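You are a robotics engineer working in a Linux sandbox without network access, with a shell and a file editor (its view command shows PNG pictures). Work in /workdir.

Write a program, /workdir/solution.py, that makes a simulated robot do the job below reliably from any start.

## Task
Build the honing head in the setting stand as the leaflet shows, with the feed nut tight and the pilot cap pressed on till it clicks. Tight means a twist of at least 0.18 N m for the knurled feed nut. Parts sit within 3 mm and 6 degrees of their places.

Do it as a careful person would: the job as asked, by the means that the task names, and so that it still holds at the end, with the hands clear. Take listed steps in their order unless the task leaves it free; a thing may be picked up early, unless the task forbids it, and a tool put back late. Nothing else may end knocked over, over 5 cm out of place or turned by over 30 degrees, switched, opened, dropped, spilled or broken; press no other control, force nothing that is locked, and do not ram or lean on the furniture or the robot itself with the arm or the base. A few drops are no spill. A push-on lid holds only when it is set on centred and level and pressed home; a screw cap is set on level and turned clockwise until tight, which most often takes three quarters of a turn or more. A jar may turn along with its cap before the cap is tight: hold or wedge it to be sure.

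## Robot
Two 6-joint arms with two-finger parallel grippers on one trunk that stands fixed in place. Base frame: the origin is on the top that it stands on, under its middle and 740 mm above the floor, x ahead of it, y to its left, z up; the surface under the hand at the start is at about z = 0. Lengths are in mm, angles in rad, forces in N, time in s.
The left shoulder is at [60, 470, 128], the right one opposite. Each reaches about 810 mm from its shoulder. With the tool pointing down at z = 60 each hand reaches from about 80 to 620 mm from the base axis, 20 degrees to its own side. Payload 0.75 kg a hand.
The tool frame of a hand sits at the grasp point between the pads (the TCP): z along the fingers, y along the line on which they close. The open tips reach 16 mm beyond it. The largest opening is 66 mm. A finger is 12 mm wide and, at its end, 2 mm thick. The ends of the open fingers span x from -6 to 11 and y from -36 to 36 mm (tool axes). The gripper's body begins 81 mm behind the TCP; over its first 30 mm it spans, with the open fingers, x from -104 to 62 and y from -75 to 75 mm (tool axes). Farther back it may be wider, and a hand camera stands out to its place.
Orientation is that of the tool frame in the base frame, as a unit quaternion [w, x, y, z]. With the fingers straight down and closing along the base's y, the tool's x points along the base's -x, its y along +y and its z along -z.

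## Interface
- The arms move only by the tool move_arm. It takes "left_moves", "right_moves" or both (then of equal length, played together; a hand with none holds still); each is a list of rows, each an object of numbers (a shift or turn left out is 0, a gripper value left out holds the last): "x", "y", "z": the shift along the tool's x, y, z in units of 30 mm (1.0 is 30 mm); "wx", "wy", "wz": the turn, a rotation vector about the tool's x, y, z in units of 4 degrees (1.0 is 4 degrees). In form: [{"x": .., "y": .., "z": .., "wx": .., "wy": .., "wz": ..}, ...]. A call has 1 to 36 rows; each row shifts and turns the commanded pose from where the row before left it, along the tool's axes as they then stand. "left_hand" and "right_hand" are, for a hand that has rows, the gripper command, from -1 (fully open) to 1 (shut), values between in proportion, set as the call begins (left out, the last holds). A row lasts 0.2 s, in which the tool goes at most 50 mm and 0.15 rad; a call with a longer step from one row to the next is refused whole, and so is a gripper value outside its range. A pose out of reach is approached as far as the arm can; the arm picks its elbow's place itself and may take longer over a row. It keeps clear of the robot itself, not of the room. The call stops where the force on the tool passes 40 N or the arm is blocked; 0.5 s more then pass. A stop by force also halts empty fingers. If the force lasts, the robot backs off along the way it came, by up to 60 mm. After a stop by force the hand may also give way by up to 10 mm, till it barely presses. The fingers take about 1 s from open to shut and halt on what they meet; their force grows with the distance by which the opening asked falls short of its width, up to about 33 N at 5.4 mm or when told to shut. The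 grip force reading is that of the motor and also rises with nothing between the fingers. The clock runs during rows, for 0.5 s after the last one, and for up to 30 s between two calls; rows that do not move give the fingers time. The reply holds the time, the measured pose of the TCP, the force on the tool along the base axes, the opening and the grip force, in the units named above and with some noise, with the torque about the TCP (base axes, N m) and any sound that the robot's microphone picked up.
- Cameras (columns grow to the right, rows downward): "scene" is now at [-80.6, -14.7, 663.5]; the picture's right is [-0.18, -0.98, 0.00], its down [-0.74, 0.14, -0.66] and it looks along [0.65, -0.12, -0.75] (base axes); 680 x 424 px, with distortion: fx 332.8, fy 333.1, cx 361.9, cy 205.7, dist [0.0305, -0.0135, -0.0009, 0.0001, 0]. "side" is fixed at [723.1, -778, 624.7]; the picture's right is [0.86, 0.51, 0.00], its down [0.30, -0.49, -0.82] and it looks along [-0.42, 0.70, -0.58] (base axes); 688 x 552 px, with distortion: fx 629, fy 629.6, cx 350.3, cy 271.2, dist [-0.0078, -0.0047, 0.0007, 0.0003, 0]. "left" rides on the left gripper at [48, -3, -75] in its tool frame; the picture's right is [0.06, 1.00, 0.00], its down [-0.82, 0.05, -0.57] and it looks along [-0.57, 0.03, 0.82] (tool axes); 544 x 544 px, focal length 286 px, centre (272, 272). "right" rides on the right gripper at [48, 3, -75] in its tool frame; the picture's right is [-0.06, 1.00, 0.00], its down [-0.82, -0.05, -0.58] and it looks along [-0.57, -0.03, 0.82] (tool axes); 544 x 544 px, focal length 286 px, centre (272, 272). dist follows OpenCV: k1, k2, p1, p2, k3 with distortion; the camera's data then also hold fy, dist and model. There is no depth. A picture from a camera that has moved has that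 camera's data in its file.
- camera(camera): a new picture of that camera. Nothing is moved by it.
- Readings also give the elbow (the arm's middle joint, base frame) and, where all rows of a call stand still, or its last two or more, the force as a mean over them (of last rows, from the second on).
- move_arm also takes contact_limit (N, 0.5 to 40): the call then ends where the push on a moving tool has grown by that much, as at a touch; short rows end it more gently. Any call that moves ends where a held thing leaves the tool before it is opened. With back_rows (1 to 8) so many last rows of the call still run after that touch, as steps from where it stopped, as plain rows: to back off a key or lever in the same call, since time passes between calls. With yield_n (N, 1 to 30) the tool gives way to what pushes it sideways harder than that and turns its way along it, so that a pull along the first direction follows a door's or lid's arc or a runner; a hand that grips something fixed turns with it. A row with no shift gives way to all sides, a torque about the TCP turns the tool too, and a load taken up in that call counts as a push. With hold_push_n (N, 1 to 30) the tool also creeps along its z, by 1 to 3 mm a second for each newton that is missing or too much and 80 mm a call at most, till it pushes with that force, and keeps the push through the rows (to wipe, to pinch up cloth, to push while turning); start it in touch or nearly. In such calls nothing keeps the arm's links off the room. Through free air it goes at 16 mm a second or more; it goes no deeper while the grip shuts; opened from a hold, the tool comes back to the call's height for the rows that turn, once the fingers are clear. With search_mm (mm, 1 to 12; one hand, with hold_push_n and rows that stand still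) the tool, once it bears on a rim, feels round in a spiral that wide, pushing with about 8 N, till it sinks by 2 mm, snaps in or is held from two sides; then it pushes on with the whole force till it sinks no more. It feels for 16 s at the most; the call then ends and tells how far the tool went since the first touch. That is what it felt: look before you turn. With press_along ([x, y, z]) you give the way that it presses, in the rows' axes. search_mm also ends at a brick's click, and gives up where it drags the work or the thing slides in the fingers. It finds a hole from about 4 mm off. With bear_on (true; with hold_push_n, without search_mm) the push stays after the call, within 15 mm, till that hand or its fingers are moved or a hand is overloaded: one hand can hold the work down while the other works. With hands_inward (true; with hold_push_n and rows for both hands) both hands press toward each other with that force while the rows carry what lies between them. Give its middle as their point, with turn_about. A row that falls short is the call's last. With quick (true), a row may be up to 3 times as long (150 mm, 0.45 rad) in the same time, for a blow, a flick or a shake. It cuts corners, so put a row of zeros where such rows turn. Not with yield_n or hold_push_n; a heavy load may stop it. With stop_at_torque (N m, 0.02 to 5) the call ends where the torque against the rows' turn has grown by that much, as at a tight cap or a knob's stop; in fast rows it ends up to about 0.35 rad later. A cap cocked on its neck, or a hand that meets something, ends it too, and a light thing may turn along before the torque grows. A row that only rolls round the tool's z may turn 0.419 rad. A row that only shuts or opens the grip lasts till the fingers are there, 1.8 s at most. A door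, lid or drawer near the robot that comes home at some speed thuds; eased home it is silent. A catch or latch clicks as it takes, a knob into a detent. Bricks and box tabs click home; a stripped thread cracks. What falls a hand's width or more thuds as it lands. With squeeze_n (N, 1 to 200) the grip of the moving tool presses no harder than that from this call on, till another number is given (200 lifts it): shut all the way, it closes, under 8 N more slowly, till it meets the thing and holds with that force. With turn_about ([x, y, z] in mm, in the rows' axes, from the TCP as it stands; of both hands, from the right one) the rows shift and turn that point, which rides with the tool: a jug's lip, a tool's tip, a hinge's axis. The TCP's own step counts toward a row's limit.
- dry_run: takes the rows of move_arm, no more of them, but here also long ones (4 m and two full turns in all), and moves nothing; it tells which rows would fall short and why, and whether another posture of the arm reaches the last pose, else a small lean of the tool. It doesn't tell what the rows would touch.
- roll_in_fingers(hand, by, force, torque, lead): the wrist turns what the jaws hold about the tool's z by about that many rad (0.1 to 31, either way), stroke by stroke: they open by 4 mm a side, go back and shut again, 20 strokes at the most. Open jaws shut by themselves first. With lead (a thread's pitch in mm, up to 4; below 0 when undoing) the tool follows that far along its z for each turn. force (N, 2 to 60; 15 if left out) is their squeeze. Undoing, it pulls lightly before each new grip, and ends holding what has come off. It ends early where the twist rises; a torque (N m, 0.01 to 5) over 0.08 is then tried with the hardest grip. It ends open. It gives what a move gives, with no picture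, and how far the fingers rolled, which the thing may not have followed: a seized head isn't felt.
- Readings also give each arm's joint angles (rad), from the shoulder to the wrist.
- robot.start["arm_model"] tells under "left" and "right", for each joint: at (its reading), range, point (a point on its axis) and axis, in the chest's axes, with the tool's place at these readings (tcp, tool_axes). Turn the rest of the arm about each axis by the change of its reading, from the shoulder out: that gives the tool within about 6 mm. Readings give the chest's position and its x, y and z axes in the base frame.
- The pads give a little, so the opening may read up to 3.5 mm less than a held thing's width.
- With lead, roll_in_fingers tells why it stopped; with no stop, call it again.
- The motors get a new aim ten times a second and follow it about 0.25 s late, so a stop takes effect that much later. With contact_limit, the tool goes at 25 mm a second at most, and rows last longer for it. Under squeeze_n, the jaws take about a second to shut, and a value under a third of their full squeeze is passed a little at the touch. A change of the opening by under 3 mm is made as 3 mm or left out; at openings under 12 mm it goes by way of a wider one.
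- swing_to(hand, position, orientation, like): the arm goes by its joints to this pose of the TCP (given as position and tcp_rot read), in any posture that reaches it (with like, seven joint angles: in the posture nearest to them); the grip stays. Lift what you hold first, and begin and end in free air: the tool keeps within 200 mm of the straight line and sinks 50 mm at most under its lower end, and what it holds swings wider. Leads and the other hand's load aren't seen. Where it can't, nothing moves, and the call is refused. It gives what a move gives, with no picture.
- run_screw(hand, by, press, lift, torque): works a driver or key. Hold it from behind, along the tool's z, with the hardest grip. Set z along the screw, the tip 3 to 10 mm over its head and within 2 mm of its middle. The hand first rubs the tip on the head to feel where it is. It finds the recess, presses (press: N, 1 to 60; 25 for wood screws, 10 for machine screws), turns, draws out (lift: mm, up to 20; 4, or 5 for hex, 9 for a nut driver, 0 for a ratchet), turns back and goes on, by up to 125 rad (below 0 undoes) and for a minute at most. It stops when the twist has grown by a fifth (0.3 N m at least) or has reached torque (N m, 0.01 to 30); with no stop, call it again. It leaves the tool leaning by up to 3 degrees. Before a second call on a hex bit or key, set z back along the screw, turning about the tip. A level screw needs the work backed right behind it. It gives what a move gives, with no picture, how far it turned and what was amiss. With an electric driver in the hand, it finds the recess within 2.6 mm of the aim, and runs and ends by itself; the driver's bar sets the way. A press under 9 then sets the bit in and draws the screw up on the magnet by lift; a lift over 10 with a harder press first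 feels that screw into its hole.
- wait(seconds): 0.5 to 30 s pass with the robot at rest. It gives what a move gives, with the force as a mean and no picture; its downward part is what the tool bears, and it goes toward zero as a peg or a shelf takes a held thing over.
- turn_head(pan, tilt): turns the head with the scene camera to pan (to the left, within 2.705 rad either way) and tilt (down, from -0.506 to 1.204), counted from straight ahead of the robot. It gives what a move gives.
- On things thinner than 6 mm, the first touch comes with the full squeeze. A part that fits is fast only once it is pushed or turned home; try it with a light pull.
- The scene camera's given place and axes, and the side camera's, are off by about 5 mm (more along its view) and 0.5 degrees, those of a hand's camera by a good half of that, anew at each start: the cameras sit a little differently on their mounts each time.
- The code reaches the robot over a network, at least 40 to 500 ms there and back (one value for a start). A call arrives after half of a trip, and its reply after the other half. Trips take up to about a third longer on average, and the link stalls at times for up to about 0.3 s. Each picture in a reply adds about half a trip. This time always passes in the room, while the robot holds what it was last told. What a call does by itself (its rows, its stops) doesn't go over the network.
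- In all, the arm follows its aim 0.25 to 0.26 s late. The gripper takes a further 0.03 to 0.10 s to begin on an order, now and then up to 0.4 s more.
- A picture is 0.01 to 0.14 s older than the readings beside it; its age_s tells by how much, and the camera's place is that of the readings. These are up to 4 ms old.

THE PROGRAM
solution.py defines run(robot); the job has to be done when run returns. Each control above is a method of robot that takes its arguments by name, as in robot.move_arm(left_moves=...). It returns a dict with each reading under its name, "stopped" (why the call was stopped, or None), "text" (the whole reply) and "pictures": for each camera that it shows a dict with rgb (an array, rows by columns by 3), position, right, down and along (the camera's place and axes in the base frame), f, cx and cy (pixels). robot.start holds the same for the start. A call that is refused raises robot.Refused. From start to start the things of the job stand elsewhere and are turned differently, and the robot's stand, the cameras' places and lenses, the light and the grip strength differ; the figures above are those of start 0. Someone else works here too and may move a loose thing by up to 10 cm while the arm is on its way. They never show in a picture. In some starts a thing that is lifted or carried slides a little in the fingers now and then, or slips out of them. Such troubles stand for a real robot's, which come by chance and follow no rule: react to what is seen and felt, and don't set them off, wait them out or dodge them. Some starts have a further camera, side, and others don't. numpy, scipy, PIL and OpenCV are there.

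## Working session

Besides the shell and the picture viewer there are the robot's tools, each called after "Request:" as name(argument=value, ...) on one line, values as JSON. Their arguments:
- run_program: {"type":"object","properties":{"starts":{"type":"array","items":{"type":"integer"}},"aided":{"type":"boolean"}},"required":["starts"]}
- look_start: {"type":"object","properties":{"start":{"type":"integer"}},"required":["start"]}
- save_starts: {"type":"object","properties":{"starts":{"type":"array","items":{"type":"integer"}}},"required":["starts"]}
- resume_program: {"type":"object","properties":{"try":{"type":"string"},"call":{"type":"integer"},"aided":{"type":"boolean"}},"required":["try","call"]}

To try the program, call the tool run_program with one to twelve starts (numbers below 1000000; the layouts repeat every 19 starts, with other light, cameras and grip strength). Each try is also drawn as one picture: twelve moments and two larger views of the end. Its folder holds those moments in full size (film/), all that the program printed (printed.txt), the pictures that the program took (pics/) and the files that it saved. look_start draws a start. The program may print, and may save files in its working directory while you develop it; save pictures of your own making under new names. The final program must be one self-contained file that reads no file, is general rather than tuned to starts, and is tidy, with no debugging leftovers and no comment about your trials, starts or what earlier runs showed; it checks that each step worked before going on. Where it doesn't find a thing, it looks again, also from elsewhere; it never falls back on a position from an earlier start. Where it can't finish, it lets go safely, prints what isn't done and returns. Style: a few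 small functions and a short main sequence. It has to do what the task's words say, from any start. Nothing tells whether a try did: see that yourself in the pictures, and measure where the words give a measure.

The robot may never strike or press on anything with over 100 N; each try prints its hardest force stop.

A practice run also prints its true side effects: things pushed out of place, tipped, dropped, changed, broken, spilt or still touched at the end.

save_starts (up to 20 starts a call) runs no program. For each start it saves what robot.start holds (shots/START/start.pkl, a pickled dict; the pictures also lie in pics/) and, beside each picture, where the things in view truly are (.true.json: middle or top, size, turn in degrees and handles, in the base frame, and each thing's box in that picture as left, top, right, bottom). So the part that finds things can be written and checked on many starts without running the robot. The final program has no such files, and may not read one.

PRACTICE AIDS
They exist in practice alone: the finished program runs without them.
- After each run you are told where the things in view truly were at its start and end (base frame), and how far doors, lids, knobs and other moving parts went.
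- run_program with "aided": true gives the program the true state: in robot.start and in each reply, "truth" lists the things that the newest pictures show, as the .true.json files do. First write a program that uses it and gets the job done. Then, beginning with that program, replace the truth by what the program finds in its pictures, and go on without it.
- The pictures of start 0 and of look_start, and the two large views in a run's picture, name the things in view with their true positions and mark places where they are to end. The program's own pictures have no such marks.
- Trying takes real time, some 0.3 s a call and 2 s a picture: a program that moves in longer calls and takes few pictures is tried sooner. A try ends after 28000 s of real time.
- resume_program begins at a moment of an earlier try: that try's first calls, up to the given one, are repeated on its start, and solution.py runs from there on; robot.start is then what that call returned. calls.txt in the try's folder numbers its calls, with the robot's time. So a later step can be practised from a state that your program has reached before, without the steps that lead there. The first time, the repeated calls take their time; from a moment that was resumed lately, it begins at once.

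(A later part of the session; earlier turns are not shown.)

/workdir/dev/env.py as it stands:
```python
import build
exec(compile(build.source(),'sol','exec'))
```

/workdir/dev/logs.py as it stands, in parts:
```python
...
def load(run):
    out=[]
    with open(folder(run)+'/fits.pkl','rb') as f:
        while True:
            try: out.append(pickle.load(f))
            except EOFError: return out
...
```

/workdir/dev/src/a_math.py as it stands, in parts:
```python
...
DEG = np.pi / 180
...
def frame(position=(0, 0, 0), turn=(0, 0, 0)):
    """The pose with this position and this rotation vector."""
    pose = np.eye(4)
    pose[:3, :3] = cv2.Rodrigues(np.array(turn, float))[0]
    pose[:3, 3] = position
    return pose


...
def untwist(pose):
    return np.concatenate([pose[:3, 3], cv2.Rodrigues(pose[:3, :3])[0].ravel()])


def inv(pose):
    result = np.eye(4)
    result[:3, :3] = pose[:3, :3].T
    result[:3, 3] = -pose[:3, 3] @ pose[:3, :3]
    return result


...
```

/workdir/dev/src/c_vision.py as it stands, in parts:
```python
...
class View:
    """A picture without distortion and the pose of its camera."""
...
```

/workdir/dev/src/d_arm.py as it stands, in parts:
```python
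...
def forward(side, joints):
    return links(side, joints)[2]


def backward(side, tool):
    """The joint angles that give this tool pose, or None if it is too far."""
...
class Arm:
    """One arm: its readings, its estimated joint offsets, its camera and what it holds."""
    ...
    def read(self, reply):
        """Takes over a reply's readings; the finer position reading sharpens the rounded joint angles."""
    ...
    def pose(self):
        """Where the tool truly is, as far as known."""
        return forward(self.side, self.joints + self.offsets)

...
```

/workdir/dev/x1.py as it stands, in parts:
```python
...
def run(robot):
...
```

View /workdir/runs/009_start12/film.png

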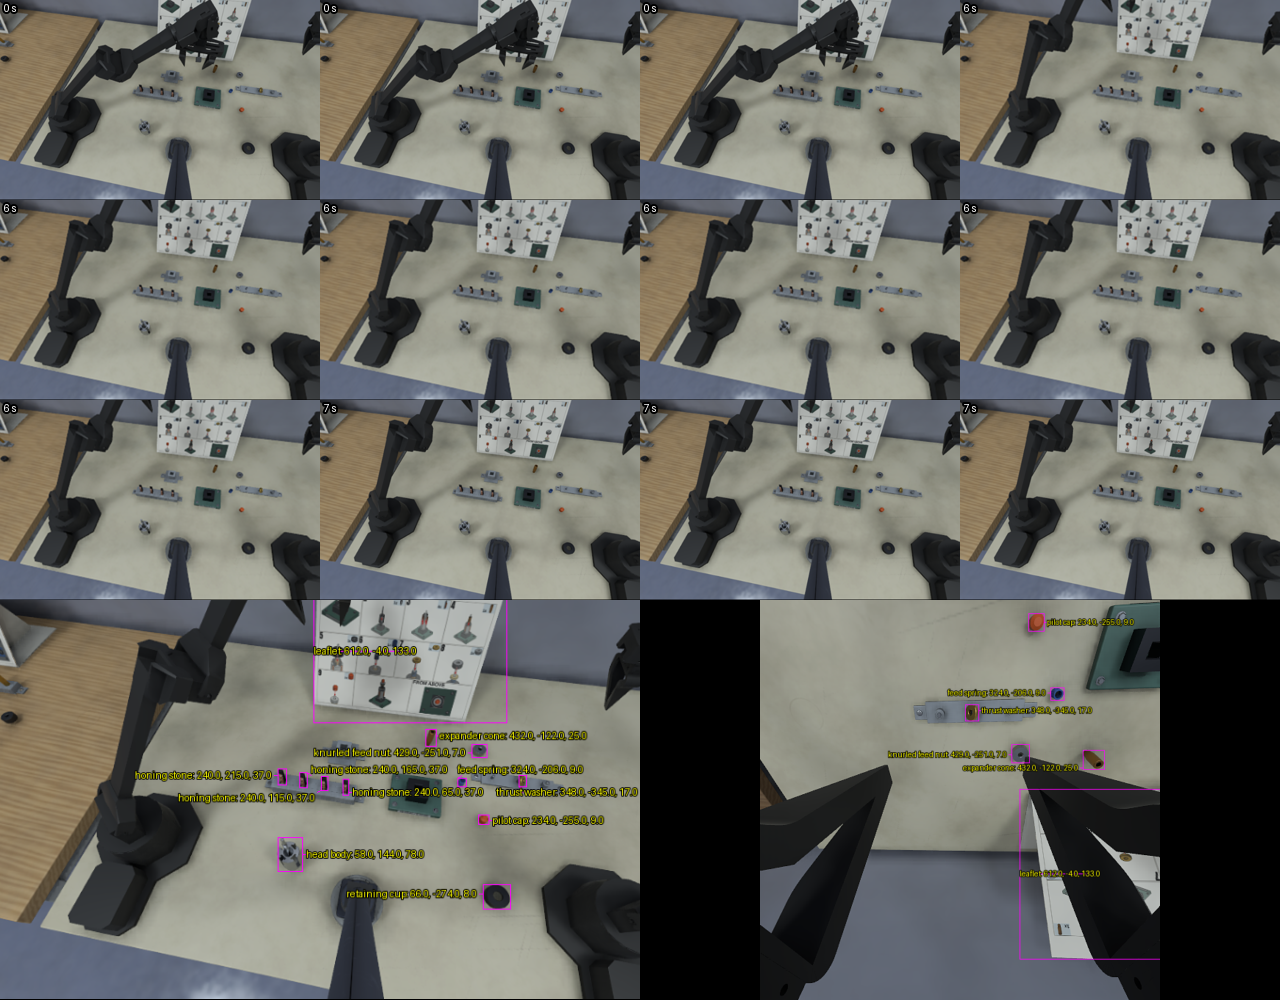

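```bash
cd /workdir/dev; cat > q2.py <<'E'
from logs import *
import pickle,sys
def trace(run,side):
    L=load(run); st=pickle.load(open('/workdir/shots/%s/start.pkl'%(int(run.split('_')[1])%19),'rb'))
    class R: start=st
    arm=Arm(R,side); cmd=forward(side,arm.joints); out=[]
    for x in L:
        if x[0]!='call' or side+'_moves' not in x[3]: continue
        path=[]
        for r in x[3][side+'_moves']:
            cmd=cmd@frame(np.array([r['x'],r['y'],r['z']])*30,np.array([r['wx'],r['wy'],r['wz']])*4*DEG); path.append(backward(side,cmd))
        q0=arm.joints; arm.read(x[4])
        if x[4]['stopped']: cmd=forward(side,arm.joints)
        out.append((x[1],path,q0,arm.joints,x[4]))
    return out
if __name__=='__main__':
    np.set_printoptions(precision=1,suppress=True,linewidth=200,formatter={'float':lambda v:'%6.1f'%v})
    prev=None
    for n,path,q0,q1,rep in trace(sys.argv[1],'left'):
        if int(sys.argv[2])<=n<=int(sys.argv[3]) and prev is not None:
            print(n,len(path),'dcmd',np.clip((path[-1]-prev)*1e3,-99,99),'dq',np.clip((q1-q0)*1e3,-99,99),'lag',(path[-1]-q1)*1e3)
        prev=path[-1]
E
OMP_NUM_THREADS=1 python3 q2.py 9_16 17 100
```

```text
17 2 dcmd [   0.0    0.0    0.0    0.0    0.0    0.0] dq [   0.0   -2.3    2.4  -16.9   -5.7   22.0] lag [ -11.8    4.6   -1.8   14.8   12.5  -21.0]
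18 14 dcmd [  82.9   99.0  -99.0  -99.0   99.0   99.0] dq [  65.4   99.0  -99.0  -99.0   99.0   99.0] lag [   5.7   13.2  -17.3   -3.3    4.6    4.7]
20 2 dcmd [ -24.5   44.7    3.6    5.1  -60.7    0.5] dq [ -13.1   47.9   -8.2    0.3  -47.5    2.0] lag [  -5.7   10.0   -5.6    1.5   -8.6    3.2]
21 1 dcmd [  -2.2  -24.9   18.0    1.6   -8.7   -8.4] dq [  -0.2    1.4   -5.1    1.9   -2.3   -2.0] lag [  -7.7  -16.3   17.5    1.2  -15.0   -3.2]
22 1 dcmd [  -1.9   -4.1   14.6   -0.3   -6.0    7.6] dq [  -3.6   -0.3    1.7    1.1   -3.1    0.0] lag [  -6.0  -20.1   30.4   -0.2  -17.9    4.5]
23 1 dcmd [  10.6   -3.7   12.5   -4.4   -2.9    0.6] dq [  -0.7   -0.3   19.4    0.1   -6.0    0.0] lag [   5.4  -23.4   23.4   -4.7  -14.9    5.1]
24 1 dcmd [   2.3   -3.5  -14.4   -1.5    6.7    0.6] dq [   4.5   -2.0    2.5   -5.2   -1.5    7.0] lag [   3.2  -24.9    6.6   -1.0   -6.6   -1.3]
25 1 dcmd [ -11.1   -1.4   -8.8    6.6    4.2  -13.3] dq [   0.3   -4.2   -1.5    2.1    4.1  -10.0] lag [  -8.2  -22.0   -0.7    3.5   -6.5   -4.6]
26 1 dcmd [  -2.3   24.7   -7.1    1.5    0.1   10.7] dq [  -7.5   -0.3   -0.6    8.8   -3.4    0.0] lag [  -3.0    3.0   -7.2   -3.7   -3.0    6.1]
27 2 dcmd [  10.8   25.3   20.7  -10.1  -40.9    4.3] dq [   0.5   13.1   16.5   -8.8  -44.1    7.0] lag [   7.3   15.1   -3.0   -5.1    0.2    3.4]
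28 1 dcmd [   1.4   11.3  -11.9    4.3   10.7   -9.4] dq [   5.2   15.3   -3.7   -3.9   10.1    0.0] lag [   3.5   11.1  -11.1    3.2    0.9   -6.1]
29 1 dcmd [ -12.8  -25.9   -0.3    5.1   -7.3   -2.4] dq [  -1.7    2.9  -11.0    2.1    3.5   -7.0] lag [  -7.6  -17.8   -0.4    6.2  -10.0   -1.5]
30 1 dcmd [  -2.0   -6.7   18.6    2.9   -6.6   11.5] dq [  -3.7   -2.0    7.4    6.8  -10.6    5.0] lag [  -5.9  -22.5   10.8    2.4   -6.0    5.0]
31 1 dcmd [  10.7   -4.7    3.2   -6.7    7.8   -7.5] dq [  -0.3   -1.8    2.4   -0.1    9.4   -2.0] lag [   5.1  -25.4   11.5   -4.2   -7.6   -0.4]
32 1 dcmd [   1.9   -2.8    0.7   -3.6   -9.5    8.5] dq [   0.6  -10.6   11.7   -4.8  -16.1    4.0] lag [   6.4  -17.6    0.6   -3.0   -1.0    4.1]
33 1 dcmd [   1.3   29.8  -18.7    4.2   14.4   -9.5] dq [   4.1    1.3   -5.4    0.3   10.0    2.0] lag [   3.6   10.8  -12.8    0.8    3.5   -7.4]
35 2 dcmd [   0.0    0.0    0.0    0.0    0.0    0.0] dq [   0.7    5.2  -11.8   -0.4    7.1   -4.0] lag [   2.9    5.7   -1.0    1.3   -3.6   -3.4]
37 5 dcmd [   0.7   15.9  -99.0    3.0   99.0  -19.9] dq [   0.6   37.2  -99.0    3.2   99.0  -19.0] lag [   3.0  -15.6   10.6    1.0  -17.7   -4.3]
39 14 dcmd [  99.0  -99.0   99.0   99.0  -92.9  -99.0] dq [  99.0  -99.0   99.0   99.0  -99.0  -99.0] lag [  -7.1    9.4  -15.9   12.8    0.7   -5.6]
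41 2 dcmd [ -19.8  -22.3   31.7   12.4  -46.2   -6.3] dq [ -21.2    0.4   25.2   11.9  -42.5   -7.0] lag [  -5.7  -13.3   -9.4   13.3   -3.0   -5.0]
42 1 dcmd [  18.2   -0.8    4.7    1.5   -3.4    7.5] dq [  12.8   -0.3    5.0    0.3   -3.4    3.0] lag [  -0.3  -13.7   -9.6   14.5   -2.9   -0.5]
43 1 dcmd [ -12.6   -0.5   -8.4    1.3    0.0   -9.5] dq [  -2.3    0.1  -14.8    4.5   10.7   -3.0] lag [ -10.6  -14.4   -3.3   11.3  -13.6   -7.0]
44 1 dcmd [  -1.2   -0.5   22.2   -6.4  -10.2    7.6] dq [  -3.9   -0.2   16.0   -1.9  -16.9    2.0] lag [  -7.9  -14.8    2.9    6.8   -6.9   -1.5]
45 1 dcmd [  11.6   -0.4   -9.7   -1.3   10.4   -8.5] dq [   1.0   -0.2    0.8   -4.7    0.4   -6.0] lag [   2.7  -15.0   -7.6   10.2    3.1   -4.0]
46 1 dcmd [   1.6   -0.3   -2.5    6.4    5.9   11.4] dq [   1.3    0.6   -3.7    4.8   17.9    4.0] lag [   3.0  -15.9   -6.4   11.7   -9.0    3.5]
47 1 dcmd [   0.3   -0.8    9.2   -4.6  -15.7    0.4] dq [  -0.8   -0.6    0.3   -1.3   -9.4    0.0] lag [   4.0  -16.2    2.5    8.5  -15.3    3.9]
49 2 dcmd [   0.9   -0.2   17.7    0.3  -18.7   -9.4] dq [   1.2    0.3   10.6   -1.6  -22.1    0.0] lag [   3.7  -16.7    9.6   10.4  -11.9   -5.5]
50 2 dcmd [  -0.3    0.3   22.0    5.0  -12.7   -3.7] dq [  -0.0   -0.0   24.7    3.0  -17.8   -4.0] lag [   3.4  -16.4    6.9   12.4   -6.8   -5.1]
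51 2 dcmd [  -0.3   24.3   20.6   -0.4  -20.3   -1.9] dq [   0.2    9.3   31.0   -1.6  -31.7   -1.0] lag [   2.9   -1.5   -3.5   13.6    4.5   -6.0]
52 1 dcmd [  -9.5  -26.1   11.7    1.9  -13.6   -3.1] dq [  -0.9   -0.6   14.5    1.4  -13.3   -4.0] lag [  -5.6  -27.0   -6.2   14.2    4.2   -5.1]
53 1 dcmd [   0.4   -1.1   10.2    0.9  -15.3   -0.4] dq [  -0.0   -0.2   -0.0    0.0    0.0    0.0] lag [  -5.2  -27.9    4.1   15.0  -11.2   -5.5]
54 1 dcmd [   0.4    0.3   14.9    0.8  -20.6   -0.9] dq [  -1.7   -8.2   17.7    7.2  -23.6   -3.0] lag [  -3.1  -19.4    1.3    8.7   -8.2   -3.4]
56 2 dcmd [   0.0    0.0    0.0    0.0    0.0    0.0] dq [   0.2   -1.6    2.3    0.1   -1.4    0.0] lag [  -3.3  -17.8   -1.0    8.6   -6.8   -3.4]
57 4 dcmd [  -8.0  -46.7  -69.6   -2.8   99.0    9.6] dq [  -3.2  -44.8  -58.0   -1.4   99.0    7.0] lag [  -8.1  -19.6  -12.7    7.3    5.3   -0.8]
59 2 dcmd [   0.0    0.0    0.0    0.0    0.0    0.0] dq [  -0.9   -2.7   -7.5    0.0    8.8    0.0] lag [  -7.1  -17.0   -5.1    7.3   -3.5   -0.8]
60 20 dcmd [  99.0  -99.0   99.0  -99.0  -99.0   99.0] dq [  99.0  -99.0   99.0  -99.0  -99.0   99.0] lag [   0.3    4.9    4.4    6.7  -13.5   -6.4]
62 2 dcmd [ -83.0   41.6   10.2  -40.7  -84.9   11.9] dq [ -74.2   30.4   12.5  -37.6  -88.1    5.0] lag [  -8.5   16.2    2.0    3.6  -10.3    0.6]
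63 1 dcmd [  -0.6    9.9  -10.3   -1.6    5.2    5.1] dq [  -3.5   10.0   -0.0   -1.6   -2.3    4.0] lag [  -5.5   16.1   -8.2    3.5   -2.9    1.7]
64 2 dcmd [ -32.3   29.9   14.0  -31.3  -44.9   18.5] dq [ -34.1   33.1    5.9  -34.6  -47.1   28.0] lag [  -3.7   12.9   -0.2    6.9   -0.7   -7.8]
65 1 dcmd [  10.7  -24.7   -0.3    6.7    9.6  -16.4] dq [  -0.0   -1.0    1.3    3.7    9.2  -16.0] lag [   7.0  -10.7   -1.8    9.9   -0.2   -8.2]
66 1 dcmd [   1.7   -1.6   -9.6    0.0   -7.5   13.4] dq [   0.6   -1.6    0.3   -1.7   -9.2    9.0] lag [   8.0  -10.7  -11.7   11.6    1.5   -3.8]
68 2 dcmd [   0.0    0.0    0.0    0.0    0.0    0.0] dq [   1.2   -0.3   -7.1    4.7    5.3    0.0] lag [   6.8  -10.4   -4.5    6.9   -3.8   -3.8]
70 5 dcmd [  -0.8  -99.0  -69.3   73.1   99.0  -99.0] dq [   1.0  -99.0  -54.6   69.8   99.0  -99.0] lag [   5.1   -4.1  -19.2   10.2    3.3  -12.2]
72 21 dcmd [ -99.0   99.0  -99.0   99.0  -99.0  -99.0] dq [ -99.0   99.0  -99.0   99.0  -99.0  -99.0] lag [  -2.3    4.3    4.6   10.5  -16.9   -3.7]
74 1 dcmd [   9.3    3.2   38.0   43.8  -39.3  -51.9] dq [  -0.4    0.6   25.6   37.0  -40.5  -46.0] lag [   7.4    6.9   17.1   17.3  -15.7   -9.5]
75 1 dcmd [   0.9    1.9    5.3    7.6   -0.3   -5.8] dq [   4.0    1.1   14.3    9.0  -15.6   -7.0] lag [   4.2    7.7    8.1   15.9   -0.4   -8.3]
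76 1 dcmd [ -12.1    0.8  -17.0   -4.6   18.9    8.3] dq [  -0.2    2.1   -2.1    4.8   15.7   -3.0] lag [  -7.6    6.4   -6.8    6.5    2.8    3.0]
77 1 dcmd [  -2.8  -23.4   -6.7   -6.0   -4.7    4.1] dq [  -7.3    0.4  -13.8   -8.9    5.1    9.0] lag [  -3.2  -17.5    0.4    9.4   -7.0   -1.9]
78 1 dcmd [  13.4   -1.8   15.1    5.8   -5.7  -11.8] dq [   6.5   -0.8    3.8   -0.0  -10.0   -6.0] lag [   3.6  -18.4   11.6   15.3   -2.8   -7.7]
79 1 dcmd [ -11.1   -1.0    3.2    2.9    8.2    8.2] dq [   0.9    0.3    0.6    5.4    6.3    4.0] lag [  -8.4  -19.7   14.2   12.9   -0.9   -3.5]
80 1 dcmd [  -3.0   -1.3    2.6   -5.4   -6.1   -9.8] dq [  -4.6   -2.0   12.2    6.8   -9.0  -14.0] lag [  -6.7  -19.0    4.7    0.6    1.9    0.7]
81 1 dcmd [  10.7   22.8  -17.5   -9.2   10.7   18.0] dq [  -0.0   -0.4   -1.5  -12.1    7.4   14.0] lag [   4.0    4.2  -11.4    3.5    5.3    4.7]
83 1 dcmd [   0.7    4.7   -5.9   14.1   -5.6  -24.2] dq [   2.5    3.3   -9.3    7.1   -0.4  -12.0] lag [   2.1    5.7   -8.0   10.5    0.0   -7.5]
84 1 dcmd [ -10.9    1.2   11.1    4.1   -1.1   -5.1] dq [   0.0    0.9    1.2    6.8   -3.3  -13.0] lag [  -8.8    6.0    1.9    7.8    2.2    0.4]
85 1 dcmd [  -1.9    0.4    1.9   -5.7    6.1   14.8] dq [  -0.8    1.1    0.8   -7.0    0.9   14.0] lag [  -9.9    5.3    2.9    9.1    7.4    1.1]
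86 1 dcmd [  -1.1  -22.7    1.0    7.2    1.2  -13.1] dq [  -1.4   -3.9    3.7    0.2    5.2    0.0] lag [  -9.5  -13.5    0.3   16.1    3.4  -12.0]
87 1 dcmd [   0.3   25.1  -10.6    4.0   -7.9   -6.0] dq [   0.7    1.9   -0.7   16.2   -8.2  -19.0] lag [  -9.9    9.7   -9.7    3.9    3.7    1.0]
88 1 dcmd [  -0.3    1.2   -1.8  -15.1    8.1   19.7] dq [  -0.8    3.8   -0.3  -14.1    5.0   11.0] lag [  -9.3    7.1  -11.1    2.8    6.8    9.7]
89 1 dcmd [   9.4  -24.6   -1.6    5.0   -4.7    1.8] dq [  -0.7   -0.2   -5.8    4.7    3.6   10.0] lag [   0.8  -17.3   -6.9    3.1   -1.4    1.4]
90 1 dcmd [   1.1   -2.3   12.2   -5.7   -4.3  -15.1] dq [   0.1   -1.8   -0.1   -2.0   -3.1  -14.0] lag [   1.9  -17.8    5.4   -0.6   -2.6    0.3]
92 2 dcmd [   1.1   24.6   10.2    9.8   -8.2   -3.6] dq [   0.5   -1.1   17.4    7.0  -13.9   -9.0] lag [   2.4    7.9   -1.9    2.2    3.1    5.7]
93 1 dcmd [   0.5    6.8   -9.3    7.4   -1.5   -4.1] dq [   1.5    0.8   -1.7   -5.1   -1.6    6.0] lag [   1.5   13.8   -9.5   14.7    3.2   -4.4]
94 2 dcmd [  -9.8    9.1   14.3   19.7   -7.1  -19.6] dq [  -0.9   18.1   -1.2   23.2   -0.9  -23.0] lag [  -7.5    4.8    6.0   11.1   -3.0   -0.9]
95 1 dcmd [  -0.0  -27.3   12.7    4.7  -12.8   -6.5] dq [  -0.3   -0.7    4.3    0.1   -7.2    2.0] lag [  -7.2  -21.8   14.4   15.8   -8.5   -9.4]
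96 4 dcmd [   0.4   28.8   23.7   28.6  -25.4  -38.3] dq [  -0.7   -0.7   26.6   36.8  -28.2  -37.0] lag [  -6.1    7.7   11.5    7.6   -5.8  -10.7]
97 5 dcmd [   1.0   19.4   14.4   22.3  -19.6  -36.9] dq [   2.8   17.4   17.4   20.0  -26.7  -37.0] lag [  -7.8    9.8    8.5    9.9    1.4  -10.6]
98 5 dcmd [  -1.5   19.7   17.6   43.8  -21.0  -49.3] dq [  -0.3   18.5   20.7   44.0  -27.1  -52.0] lag [  -9.0   11.0    5.4    9.7    7.4   -7.9]
100 2 dcmd [   0.0    0.0    0.0    0.0    0.0    0.0] dq [  -0.0    0.2    0.5   -2.1    0.2   -3.0] lag [  -8.9   10.7    4.8   11.8    7.3   -4.9]
```

```bash
cd /workdir/dev; cat e6.py; ls ../runs/008_start0; cat ../runs/008_start0/printed.txt | head -70 | cut -c1-200
```

```text
def run(robot):
    b=Bot(robot); D=[]
    t0=time.time()
    def qread(h): return ik(h,*b.pose(h),near=b.q(h))
    def jcmd(h,q,tag,extra_rows=0):
        p,R=fk(h,q); b.path(h,[(p,R)]+[(p,R)]*extra_rows,step=45,ang=0.14)
        D.append((h,tag,b.last['time'],q.copy(),qread(h),np.array(b.last[h+'_ft_force']),np.array(b.last[h+'_torque'])))
    def wait(h,q,s,tag):
        b.call('wait',seconds=s); D.append((h,tag,b.last['time'],q.copy(),qread(h),np.array(b.last[h+'_ft_force']),np.array(b.last[h+'_torque'])))
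    for h,p,R in (('left',[300,-60,230],down(-90,40)),('right',[300,-120,230],down(20,0))):
        o='left' if h=='right' else 'right'
        b.jgo(o,[300,430*SIDE[o],280],down(0))
        b.jgo(h,p,R)
        q0=ik(h,np.array(p,float),R,near=b.q(h))
        jcmd(h,q0,'start')
        for s in (0.5,0.5,1,2,5,10): wait(h,q0,s,'creep')
        step=np.array([0.002,0.004,0.005,0.008,0.008,0.008])
        k=0
        for d in [1]*10+[-1]*16+[1]*12:
            k+=d; jcmd(h,q0+step*k,'stair')
        for s in (0.5,0.5,1,2,5): wait(h,q0+step*k,s,'creep')
        for d in (-10,10,-20,20,-10,-3,-3,12,3,3):
            k+=d; jcmd(h,q0+step*k,'jump'); wait(h,q0+step*k,0.5,'creep')
    pickle.dump(D,open('log.pkl','wb')); print(time.time()-t0, b.last['time']); print(b.last['text'])
calls.txt
film
film.png
log.pkl
log.txt
pics
printed.txt
solution.py
317.8834788799286 193.0
time: 193.0
left_position: [297.7, 431.7, 279.8]
left_tcp_rot: [0.0, 0.001, 1.0, -0.01]
left_ft_force: [0.0, 0.3, -0.9]
left_mean force: [0.43, -0.11, -0.01]
left_torque: [0.01, 0.01, -0.02]
left_opening: 65.9
left_grasp_force: 0.0
left_joint angles: [0.145, -0.377, 0.0, 1.778, 0.019, 1.738, 0.147]
left_elbow: [5.0, 477.9, 428.9]
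right_position: [276.9, -123.7, 210.6]
right_tcp_rot: [-0.06, -0.151, 0.986, -0.022]
right_ft_force: [1.5, 0.0, 2.1]
right_mean force: [1.27, 0.66, 2.76]
right_torque: [-0.02, -0.04, 0.08]
right_opening: 65.9
right_grasp_force: 0.1
right_joint angles: [0.983, 0.248, 0.0, 1.307, 0.059, 1.7, 0.682]
right_elbow: [133.0, -361.1, 404.0]
chest position: [-0.0, -0.2, 127.9]
chest axes: [[1.0, 0.0, 0.0], [0.0, 1.0, 0.0], [0.0, 0.0, 1.0]]
head pan, tilt: [-0.183, 0.846]
```

```bash
cd /workdir/dev; cat > q3.py <<'E'
import pickle,numpy as np
np.set_printoptions(precision=1,suppress=True,linewidth=200,formatter={'float':lambda v:'%6.1f'%v})
D=pickle.load(open('../runs/008_start0/log.pkl','rb'))
q0=None
for h,tag,t,c,q,f,m in D:
    if h!='left': continue
    if q0 is None: q0=c
    print('%-6s %5.1f'%(tag,t),'cmd',(c-q0)[[1]]*1e3,'lag',(c-q)*1e3)
E
python3 q3.py
```

```text
start    6.9 cmd [   0.0] lag [   5.4  -15.8    1.8    0.8   -6.5   -1.2]
creep    8.0 cmd [   0.0] lag [   5.2  -15.6    2.1    1.0   -6.9   -1.6]
creep    9.2 cmd [   0.0] lag [   4.1  -14.3    0.4    4.1   -4.5   -3.1]
creep   10.8 cmd [   0.0] lag [   3.8  -13.5   -0.7    4.1   -4.0   -3.2]
creep   13.4 cmd [   0.0] lag [   4.1  -12.4   -1.7    1.8   -4.0   -2.2]
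creep   19.1 cmd [   0.0] lag [   3.4  -12.1    0.8    2.0   -6.9   -1.1]
creep   29.7 cmd [   0.0] lag [   3.0   -7.5   -3.6   -0.2   -2.8    1.5]
stair   30.6 cmd [   4.0] lag [   5.4   -3.6   -4.4    4.5    3.6    7.2]
stair   31.6 cmd [   8.0] lag [   4.2    0.6   -9.3    6.1    8.6    6.3]
stair   32.4 cmd [  12.0] lag [   5.6    4.3   -4.1    8.5    2.5    1.7]
stair   33.3 cmd [  16.0] lag [   3.6    8.5   -1.4    6.6    3.5    1.7]
stair   34.2 cmd [  20.0] lag [   5.6    9.3    4.7    7.4   -0.3    3.6]
stair   35.0 cmd [  24.0] lag [   5.8   12.0   -4.6    7.8    6.2    4.7]
stair   35.8 cmd [  28.0] lag [   5.7   10.3    1.0    8.8    3.0    2.2]
stair   36.7 cmd [  32.0] lag [   4.7   13.6   -2.8    6.3    6.4    4.0]
stair   37.5 cmd [  36.0] lag [   5.8   10.7   -1.3    7.1    4.2    1.2]
stair   38.5 cmd [  40.0] lag [   3.1    9.8    0.7   13.4    4.4    2.0]
stair   39.3 cmd [  36.0] lag [   1.9    6.9  -11.1   -0.4    4.3   -1.6]
stair   40.2 cmd [  32.0] lag [  -1.2    2.2   -6.7    2.0   -5.4   -4.5]
stair   41.0 cmd [  28.0] lag [  -3.4   -1.0  -12.9    1.6   -2.1   -6.3]
stair   41.9 cmd [  24.0] lag [  -4.3   -4.7  -11.5    5.6   -5.5   -5.5]
stair   42.7 cmd [  20.0] lag [  -5.0   -8.8  -10.5    1.4    0.5   -3.9]
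stair   43.6 cmd [  16.0] lag [  -3.8  -12.4  -12.6    1.1   -4.2   -0.6]
stair   44.4 cmd [  12.0] lag [  -2.8  -13.6  -15.4    0.1   -2.4   -0.7]
stair   45.2 cmd [   8.0] lag [  -4.9  -14.0  -12.6   -1.6   -0.4    2.6]
stair   46.0 cmd [   4.0] lag [  -5.9  -13.4  -14.6    7.0   -0.9   -6.6]
stair   47.0 cmd [   0.0] lag [  -1.3  -16.5  -13.7   -0.0   -3.0    3.6]
stair   47.8 cmd [  -4.0] lag [  -4.1  -17.0  -12.1   -1.0   -2.0    0.2]
stair   48.9 cmd [  -8.0] lag [  -4.7  -17.9  -10.3   -1.4   -3.8   -1.8]
stair   49.7 cmd [ -12.0] lag [  -5.3  -14.9  -14.6    3.3   -0.5   -5.4]
stair   50.5 cmd [ -16.0] lag [  -5.3  -18.5   -7.0    2.4   -9.8   -7.1]
stair   51.5 cmd [ -20.0] lag [  -3.3  -13.3  -13.7   -6.9   -0.8    5.3]
stair   52.3 cmd [ -24.0] lag [  -5.3  -13.0  -19.8    3.2    3.8   -5.1]
stair   53.2 cmd [ -20.0] lag [  -2.4  -10.9   -8.0    7.7    1.0    5.1]
stair   54.0 cmd [ -16.0] lag [  -0.3   -4.9   -6.0    4.9    5.8    4.0]
stair   54.9 cmd [ -12.0] lag [   1.6   -1.5   -0.1    7.0   -0.5    4.7]
stair   55.8 cmd [  -8.0] lag [   4.6    2.6    0.4    0.5   -1.4    9.4]
stair   56.6 cmd [  -4.0] lag [   5.4    6.9   -4.6   -1.3    4.2   14.5]
stair   57.4 cmd [   0.0] lag [   6.3   11.3   -3.2    1.7   -0.9    8.6]
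stair   58.2 cmd [   4.0] lag [   7.6    7.3    3.7    5.4   -6.1    4.9]
stair   59.1 cmd [   8.0] lag [   5.0   10.9   -5.2    7.1    5.5    4.7]
stair   59.9 cmd [  12.0] lag [   6.5   11.3   -2.6    3.2    2.7    5.7]
stair   60.8 cmd [  16.0] lag [   4.5   11.3    0.2    9.5   -1.9    1.1]
stair   61.6 cmd [  20.0] lag [   6.4   10.9    2.7    3.1   -0.7   10.2]
stair   62.5 cmd [  24.0] lag [   6.3   14.4   -5.4    3.2    6.3    9.3]
creep   63.6 cmd [  24.0] lag [   4.1   14.5   -5.7    3.9    5.6    6.7]
creep   64.8 cmd [  24.0] lag [   3.9   14.6   -7.0    3.7    6.7    7.1]
creep   66.4 cmd [  24.0] lag [   2.8   13.9   -6.3    6.4    6.9    5.2]
creep   69.0 cmd [  24.0] lag [   2.9   13.7   -9.0    3.1    8.0    7.2]
creep   74.7 cmd [  24.0] lag [   2.2   12.1   -8.5    5.5    5.2    3.8]
jump    76.0 cmd [ -16.0] lag [  -2.5  -15.7   -7.1    0.6  -11.3   -3.0]
creep   77.1 cmd [ -16.0] lag [  -2.1  -12.2   -8.7    1.0   -5.7   -0.4]
jump    78.2 cmd [  24.0] lag [   6.7   12.5    5.0    8.8   -3.3    8.3]
creep   79.3 cmd [  24.0] lag [   5.5   12.8    3.2   11.7   -3.0    3.6]
jump    80.7 cmd [ -56.0] lag [  -2.3  -18.5  -12.1   -6.0   -7.3   -0.2]
creep   81.9 cmd [ -56.0] lag [  -1.5  -18.7   -7.2   -9.8   -9.6    4.1]
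jump    83.3 cmd [  24.0] lag [   3.1   11.9   -1.3   13.8    8.3    5.8]
creep   84.4 cmd [  24.0] lag [   3.3   12.1   -5.2    2.1    6.7    4.1]
jump    85.5 cmd [ -16.0] lag [  -2.0  -16.6   -9.9    5.1   -9.3  -12.0]
creep   86.6 cmd [ -16.0] lag [  -1.7  -14.3   -8.6    5.9   -8.3   -4.7]
jump    87.6 cmd [ -28.0] lag [  -1.1  -17.3   -9.6   -1.7   -8.6   -0.5]
creep   88.7 cmd [ -28.0] lag [  -0.3  -15.1  -11.0   -0.2   -5.8    1.9]
jump    89.5 cmd [ -40.0] lag [  -1.1  -10.5  -19.2   -7.2   -4.5    0.7]
creep   90.7 cmd [ -40.0] lag [  -0.3   -9.6  -18.8   -6.2   -4.8    4.0]
jump    91.7 cmd [   8.0] lag [   8.3   20.3  -12.4    3.0    9.9   12.9]
creep   92.8 cmd [   8.0] lag [   8.3   18.2  -12.5    3.0    4.3    9.1]
jump    93.7 cmd [  20.0] lag [   5.7   14.4   -5.4   10.9    1.8    2.7]
creep   94.8 cmd [  20.0] lag [   5.6   13.5   -5.0   10.2   -1.4    2.1]
jump    95.6 cmd [  32.0] lag [   8.0   17.6   -9.0    4.1    9.9   12.3]
creep   96.8 cmd [  32.0] lag [   6.2   15.0  -11.6    3.4    6.7    6.6]
```

```bash
cd /workdir/dev; grep -c camera ../runs/009_start16/calls.txt; ls ../runs/009_start16/pics | grep -c png; cat > q4.py <<'E'
from logs import *
import pickle,sys
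np.set_printoptions(precision=2,suppress=True,linewidth=200,formatter={'float':lambda v:'%6.2f'%v})
run='9_16'; side='left'
L=load(run); st=pickle.load(open('/workdir/shots/16/start.pkl','rb'))
class R: start=st
arm=Arm(R,side)
print({k:v for k,v in st['pictures']['left'].items() if k!='rgb'})
rows=[]
for i,x in enumerate(L):
    if x[0]=='call': arm.read(x[4]); t=x[4]['time']
    if x[0]=='pic' and x[2]==side:
        pic=dict(x[3]); pic['rgb']=np.zeros((8,8,3)); v=View(pic)
        tool=v.pose@inv(arm.stated_mount); q=backward(side,tool)
        nxt=[y for y in L[i:] if y[0]=='call'][:1]
        s=''
        if nxt and side+'_moves' in nxt[0][3] and not any(any(r.values()) for r in nxt[0][3][side+'_moves']):
            a2=Arm(R,side); a2.read(nxt[0][4]); s='next %s'%((a2.joints-arm.joints)*1e3)
        if q is not None: print(x[1],'cam-read',(q-arm.joints)*1e3,(tool-forward(side,arm.joints))[:3,3],s)
E
OMP_NUM_THREADS=1 python3 q4.py
```

```text
52
56
{'position': array([296.30,  77.40, 297.20]), 'right': array([ -0.05,   1.00,   0.02]), 'down': array([  0.83,   0.04,   0.56]), 'along': array([  0.56,   0.05,  -0.83]), 'f': 285.7, 'cx': 272.0, 'cy': 272.0, 'age_s': 0.04}
1 cam-read [  0.16   0.53  -0.88  -0.07   0.45  -0.24] [  0.00  -0.11   0.00] 
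6 cam-read [  0.96  -1.79   1.34   2.24  -1.32  -0.67] [ -0.79  -0.26   0.56] 
7 cam-read [  1.19  -1.53   0.18  -4.21   0.53   8.46] [  0.21   0.44   0.22] 
8 cam-read [  0.46  -3.05   1.06   2.22  -0.51   0.22] [ -0.26  -0.04   0.40] next [  0.02  -2.26   2.43 -16.88  -5.71  22.00]
9 cam-read [  0.73   1.09  -2.78   0.30   2.49  -0.55] [ -0.34  -0.33   0.22] 
10 cam-read [  1.25   0.23  -2.02   0.14   2.94  -0.94] [ -0.66  -0.36   0.44] next [  0.65   5.16 -11.83  -0.44   7.09  -4.00]
11 cam-read [  0.25   0.50  -1.56   1.29   0.40   0.02] [ -0.16  -0.43   0.19] 
12 cam-read [  0.04  -0.41  -0.34   1.16   1.66   0.31] [ -0.37   0.06   0.28] 
13 cam-read [  0.80  -2.64   4.71   0.91  -3.63  -0.80] [ -0.66  -0.03   0.03] 
14 cam-read [  1.00  -2.96   4.62   1.01  -5.85  -0.08] [ -0.59  -0.48   0.32] 
15 cam-read [  0.21  -3.10   5.34   1.90  -4.51  -1.59] [ -0.52   0.05   0.14] next [  0.17  -1.64   2.34   0.05  -1.38   0.00]
16 cam-read [  1.14  -4.40   4.27   1.17  -2.98  -1.08] [ -0.92  -0.02   1.12] next [ -0.94  -2.68  -7.52   0.01   8.80   0.00]
17 cam-read [ -0.14  -0.49   0.38  -0.07  -0.08  -0.81] [  0.05   0.11   0.08] 
18 cam-read [  0.15  -0.59  -1.07   1.12   0.72  -0.91] [ -0.08  -0.20   0.41] next [  1.20  -0.32  -7.13   4.72   5.27   0.00]
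19 cam-read [  0.52  -0.61  -0.57   1.58   0.60  -1.79] [ -0.29  -0.09   0.24] 
20 cam-read [  0.18  -0.61  -3.64   2.71   5.11  -5.92] [ -0.06   0.03   1.12] 
21 cam-read [  0.52  -1.41   1.47   3.39  -1.28  -1.71] [ -0.53  -0.12   0.51] 
22 cam-read [  0.40  -2.65   2.55   2.50  -0.98  -1.04] [ -0.58   0.26   0.65] 
23 cam-read [  0.75  -2.25   2.59   4.01  -1.72  -1.92] [ -0.73   0.02   0.59] 
24 cam-read [  0.35  -1.27   2.67   6.25  -1.52  -3.69] [ -0.56   0.03   0.16] next [ -0.04   0.24   0.54  -2.10   0.20  -3.00]
25 cam-read [  0.97  -1.76   2.52   3.56  -1.69  -1.40] [ -0.72   0.00   0.27] next [ -0.37  -0.25   2.69   8.98   5.30  -9.00]
26 cam-read [ -1.36  -2.89   4.11   1.38   0.54  -1.87] [ -0.52   0.78   0.55] 
27 cam-read [ -1.69  -2.60   3.62   2.19   1.26  -3.15] [ -0.48   0.73   0.68] next [ -0.03  -0.12  -0.14   0.04  -4.02   0.00]
28 cam-read [ -1.70  -2.15   3.69   1.66   1.75  -3.27] [ -0.53   0.90   0.52] 
29 cam-read [ -1.54  -2.65   2.96   2.77   2.43  -1.49] [ -0.59   0.69   0.92] 
30 cam-read [  0.34  -1.93   3.20   5.83  -0.37  -0.41] [ -1.02   0.19   0.19] 
31 cam-read [  0.48  -1.76   2.41   5.47   0.02  -3.10] [ -1.00   0.07   0.37] 
32 cam-read [  0.83  -0.92   1.46   3.55  -1.37  -1.79] [ -0.69  -0.22   0.28] 
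33 cam-read [  0.65  -1.43   3.67   5.67  -3.09  -3.21] [ -0.62   0.08  -0.06] next [ -0.16   0.69   1.38   6.91   0.01  -3.00]
34 cam-read [ -1.72  -2.91   3.16   4.75   2.21  -4.09] [ -0.29   0.94   0.45] next [ -2.18  -0.94   0.75  -1.15   4.35  -5.00]
35 cam-read [ -0.99  -0.94  -0.40   0.53   0.27  -1.17] [  0.21   0.08   0.31] 
36 cam-read [ -1.13  -0.55  -1.28   2.15   1.13  -2.31] [  0.21   0.07   0.33] next [ -0.14  -0.04  -0.67   1.72   1.77   0.00]
37 cam-read [ -0.95  -0.69  -0.84   0.85   0.08  -2.23] [  0.22  -0.09   0.33] 
38 cam-read [ -1.79  -0.55  -1.48   2.29   1.43  -2.87] [  0.27   0.24   0.37] 
39 cam-read [ -0.16   0.69  -1.79   0.18   1.10  -0.50] [  0.07  -0.05   0.15] 
40 cam-read [ -0.77   0.03  -1.26   1.55  -5.38  -0.06] [  0.30  -1.15   0.23] 
41 cam-read [  0.24  -0.44   0.55   0.22   0.09   0.30] [ -0.17   0.07   0.04] 
42 cam-read [ -0.15   1.59  -2.62   0.53   1.81  -1.36] [  0.05  -0.13  -0.11] next [  0.65   4.19  -0.34   4.03   5.10   0.00]
43 cam-read [ -0.32   0.95  -3.14   1.33   1.78  -1.70] [ -0.01  -0.17   0.28] next [  0.12  -0.68  -7.18   1.93   3.21  -2.00]
44 cam-read [ -2.00  -2.65   2.71   1.33   2.81  -2.63] [ -0.72   0.84   0.72] 
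45 cam-read [ -2.29  -2.82   2.35   1.54   2.35  -1.68] [ -0.49   0.70   0.79] next [ -1.22  -1.09  -0.90   0.19   0.01   2.00]
46 cam-read [ -2.07  -2.21   2.10   1.20   2.41  -3.71] [ -0.48   0.70   0.65] 
47 cam-read [ -2.27  -2.86   1.99   1.94   2.99  -1.94] [ -0.57   0.69   0.89] 
48 cam-read [  0.32   1.03  -2.25   0.38   0.67  -2.03] [ -0.18  -0.33   0.09] 
49 cam-read [ -0.30   0.36  -1.88   1.15   1.06  -0.87] [  0.01  -0.06   0.25] 
50 cam-read [  0.55  -0.84   0.74   0.50   0.40  -1.00] [ -0.40   0.10   0.16] 
51 cam-read [  0.19   0.25  -0.22  -0.39   0.70   0.11] [ -0.04   0.06  -0.02] next [ -0.05   1.07   4.94  -0.10  -4.54   8.00]
52 cam-read [ -0.40  -0.56  -4.51   1.24   4.37  -1.92] [  0.06   0.16   1.53] 
```

```bash
cd /workdir/dev; cat > q5.py <<'E'
from logs import *
import pickle,sys
np.set_printoptions(precision=2,suppress=True,linewidth=200,formatter={'float':lambda v:'%7.3f'%v})
for run in ('9_16','9_18','9_8'):
  side='left'
  L=load(run); st=pickle.load(open('/workdir/shots/%s/start.pkl'%run[2:],'rb'))
  rep=st; A=[];B=[];C=[];D=[];E=[]
  for i,x in enumerate(L):
    if x[0]=='call':
        rep=x[4]; q=np.delete(rep[side+'_joint angles'],2); T=forward(side,q)
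        w,*v=rep[side+'_tcp_rot']; Rq=Rotation.from_quat([*v,w]).as_matrix()
        C.append(np.r_[rep[side+'_position']-T[:3,3],Rotation.from_matrix(Rq@T[:3,:3].T).as_rotvec()*1e3])
    if x[0]=='pic' and x[2]==side:
        pic=dict(x[3]); pic['rgb']=np.zeros((8,8,3)); v=View(pic)
        q=np.delete(rep[side+'_joint angles'],2); T=forward(side,q)
        A.append(np.c_[T[:3,:3],np.eye(3)]); B.append(v.pose[:3,3]-rep[side+'_position'])
        D.append(untwist(inv(T)@v.pose))
  print(pic['position'],pic['right'].tolist())
  A=np.vstack(A);B=np.concatenate(B); s=np.linalg.lstsq(A,B,rcond=None)[0]; r=(A@s-B).reshape(-1,3)
  print(run,'mount,bias',s,'resid sd',r.std(0),'median abs',np.median(abs(r),0))
  C=np.array(C); print(' reading-fk mean',C.mean(0),'sd',C.std(0))
  D=np.array(D); print(' cam in fk tool',np.median(D,0),'mad',np.median(abs(D-np.median(D,0)),0)*[1,1,1,1e3,1e3,1e3])
E
OMP_NUM_THREADS=1 python3 q5.py
```

```text
[168.500 -48.300 187.700] [-0.0426, 0.9991, -0.0022]
9_16 mount,bias [ 47.770  -2.905 -75.136  -0.222   0.366   0.342] resid sd [  0.182   0.214   0.324] median abs [  0.092   0.096   0.147]
 reading-fk mean [  0.007  -0.037   0.037  -0.557  -0.095   0.772] sd [  0.312   0.233   0.381   1.276   1.286   1.147]
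 cam in fk tool [ 47.586  -2.856 -75.411  -0.489  -0.462   1.458] mad [  0.272   0.335   0.218   1.526   1.355   1.032]
[216.900  29.900 204.100] [0.9883, 0.0454, -0.1452]
9_18 mount,bias [ 47.683  -2.808 -75.197   0.427   0.147   0.206] resid sd [  0.147   0.179   0.240] median abs [  0.089   0.155   0.116]
 reading-fk mean [  0.046  -0.085  -0.016   0.202  -0.214   0.823] sd [  0.285   0.210   0.310   1.269   1.541   1.149]
 cam in fk tool [ 47.560  -2.578 -75.255  -0.491  -0.462   1.458] mad [  0.256   0.233   0.235   0.505   0.572   0.722]
[221.800  -5.600 219.900] [0.9987, 0.0149, -0.0499]
9_8 mount,bias [ 47.657  -2.741 -74.828  -0.260  -0.334   0.495] resid sd [  0.132   0.204   0.144] median abs [  0.089   0.160   0.063]
 reading-fk mean [  0.119  -0.098  -0.021  -0.761  -0.265   1.007] sd [  0.324   0.190   0.339   1.447   0.978   0.965]
 cam in fk tool [ 47.223  -3.160 -75.265  -0.490  -0.462   1.457] mad [  0.155   0.174   0.129   0.665   0.389   0.333]
```

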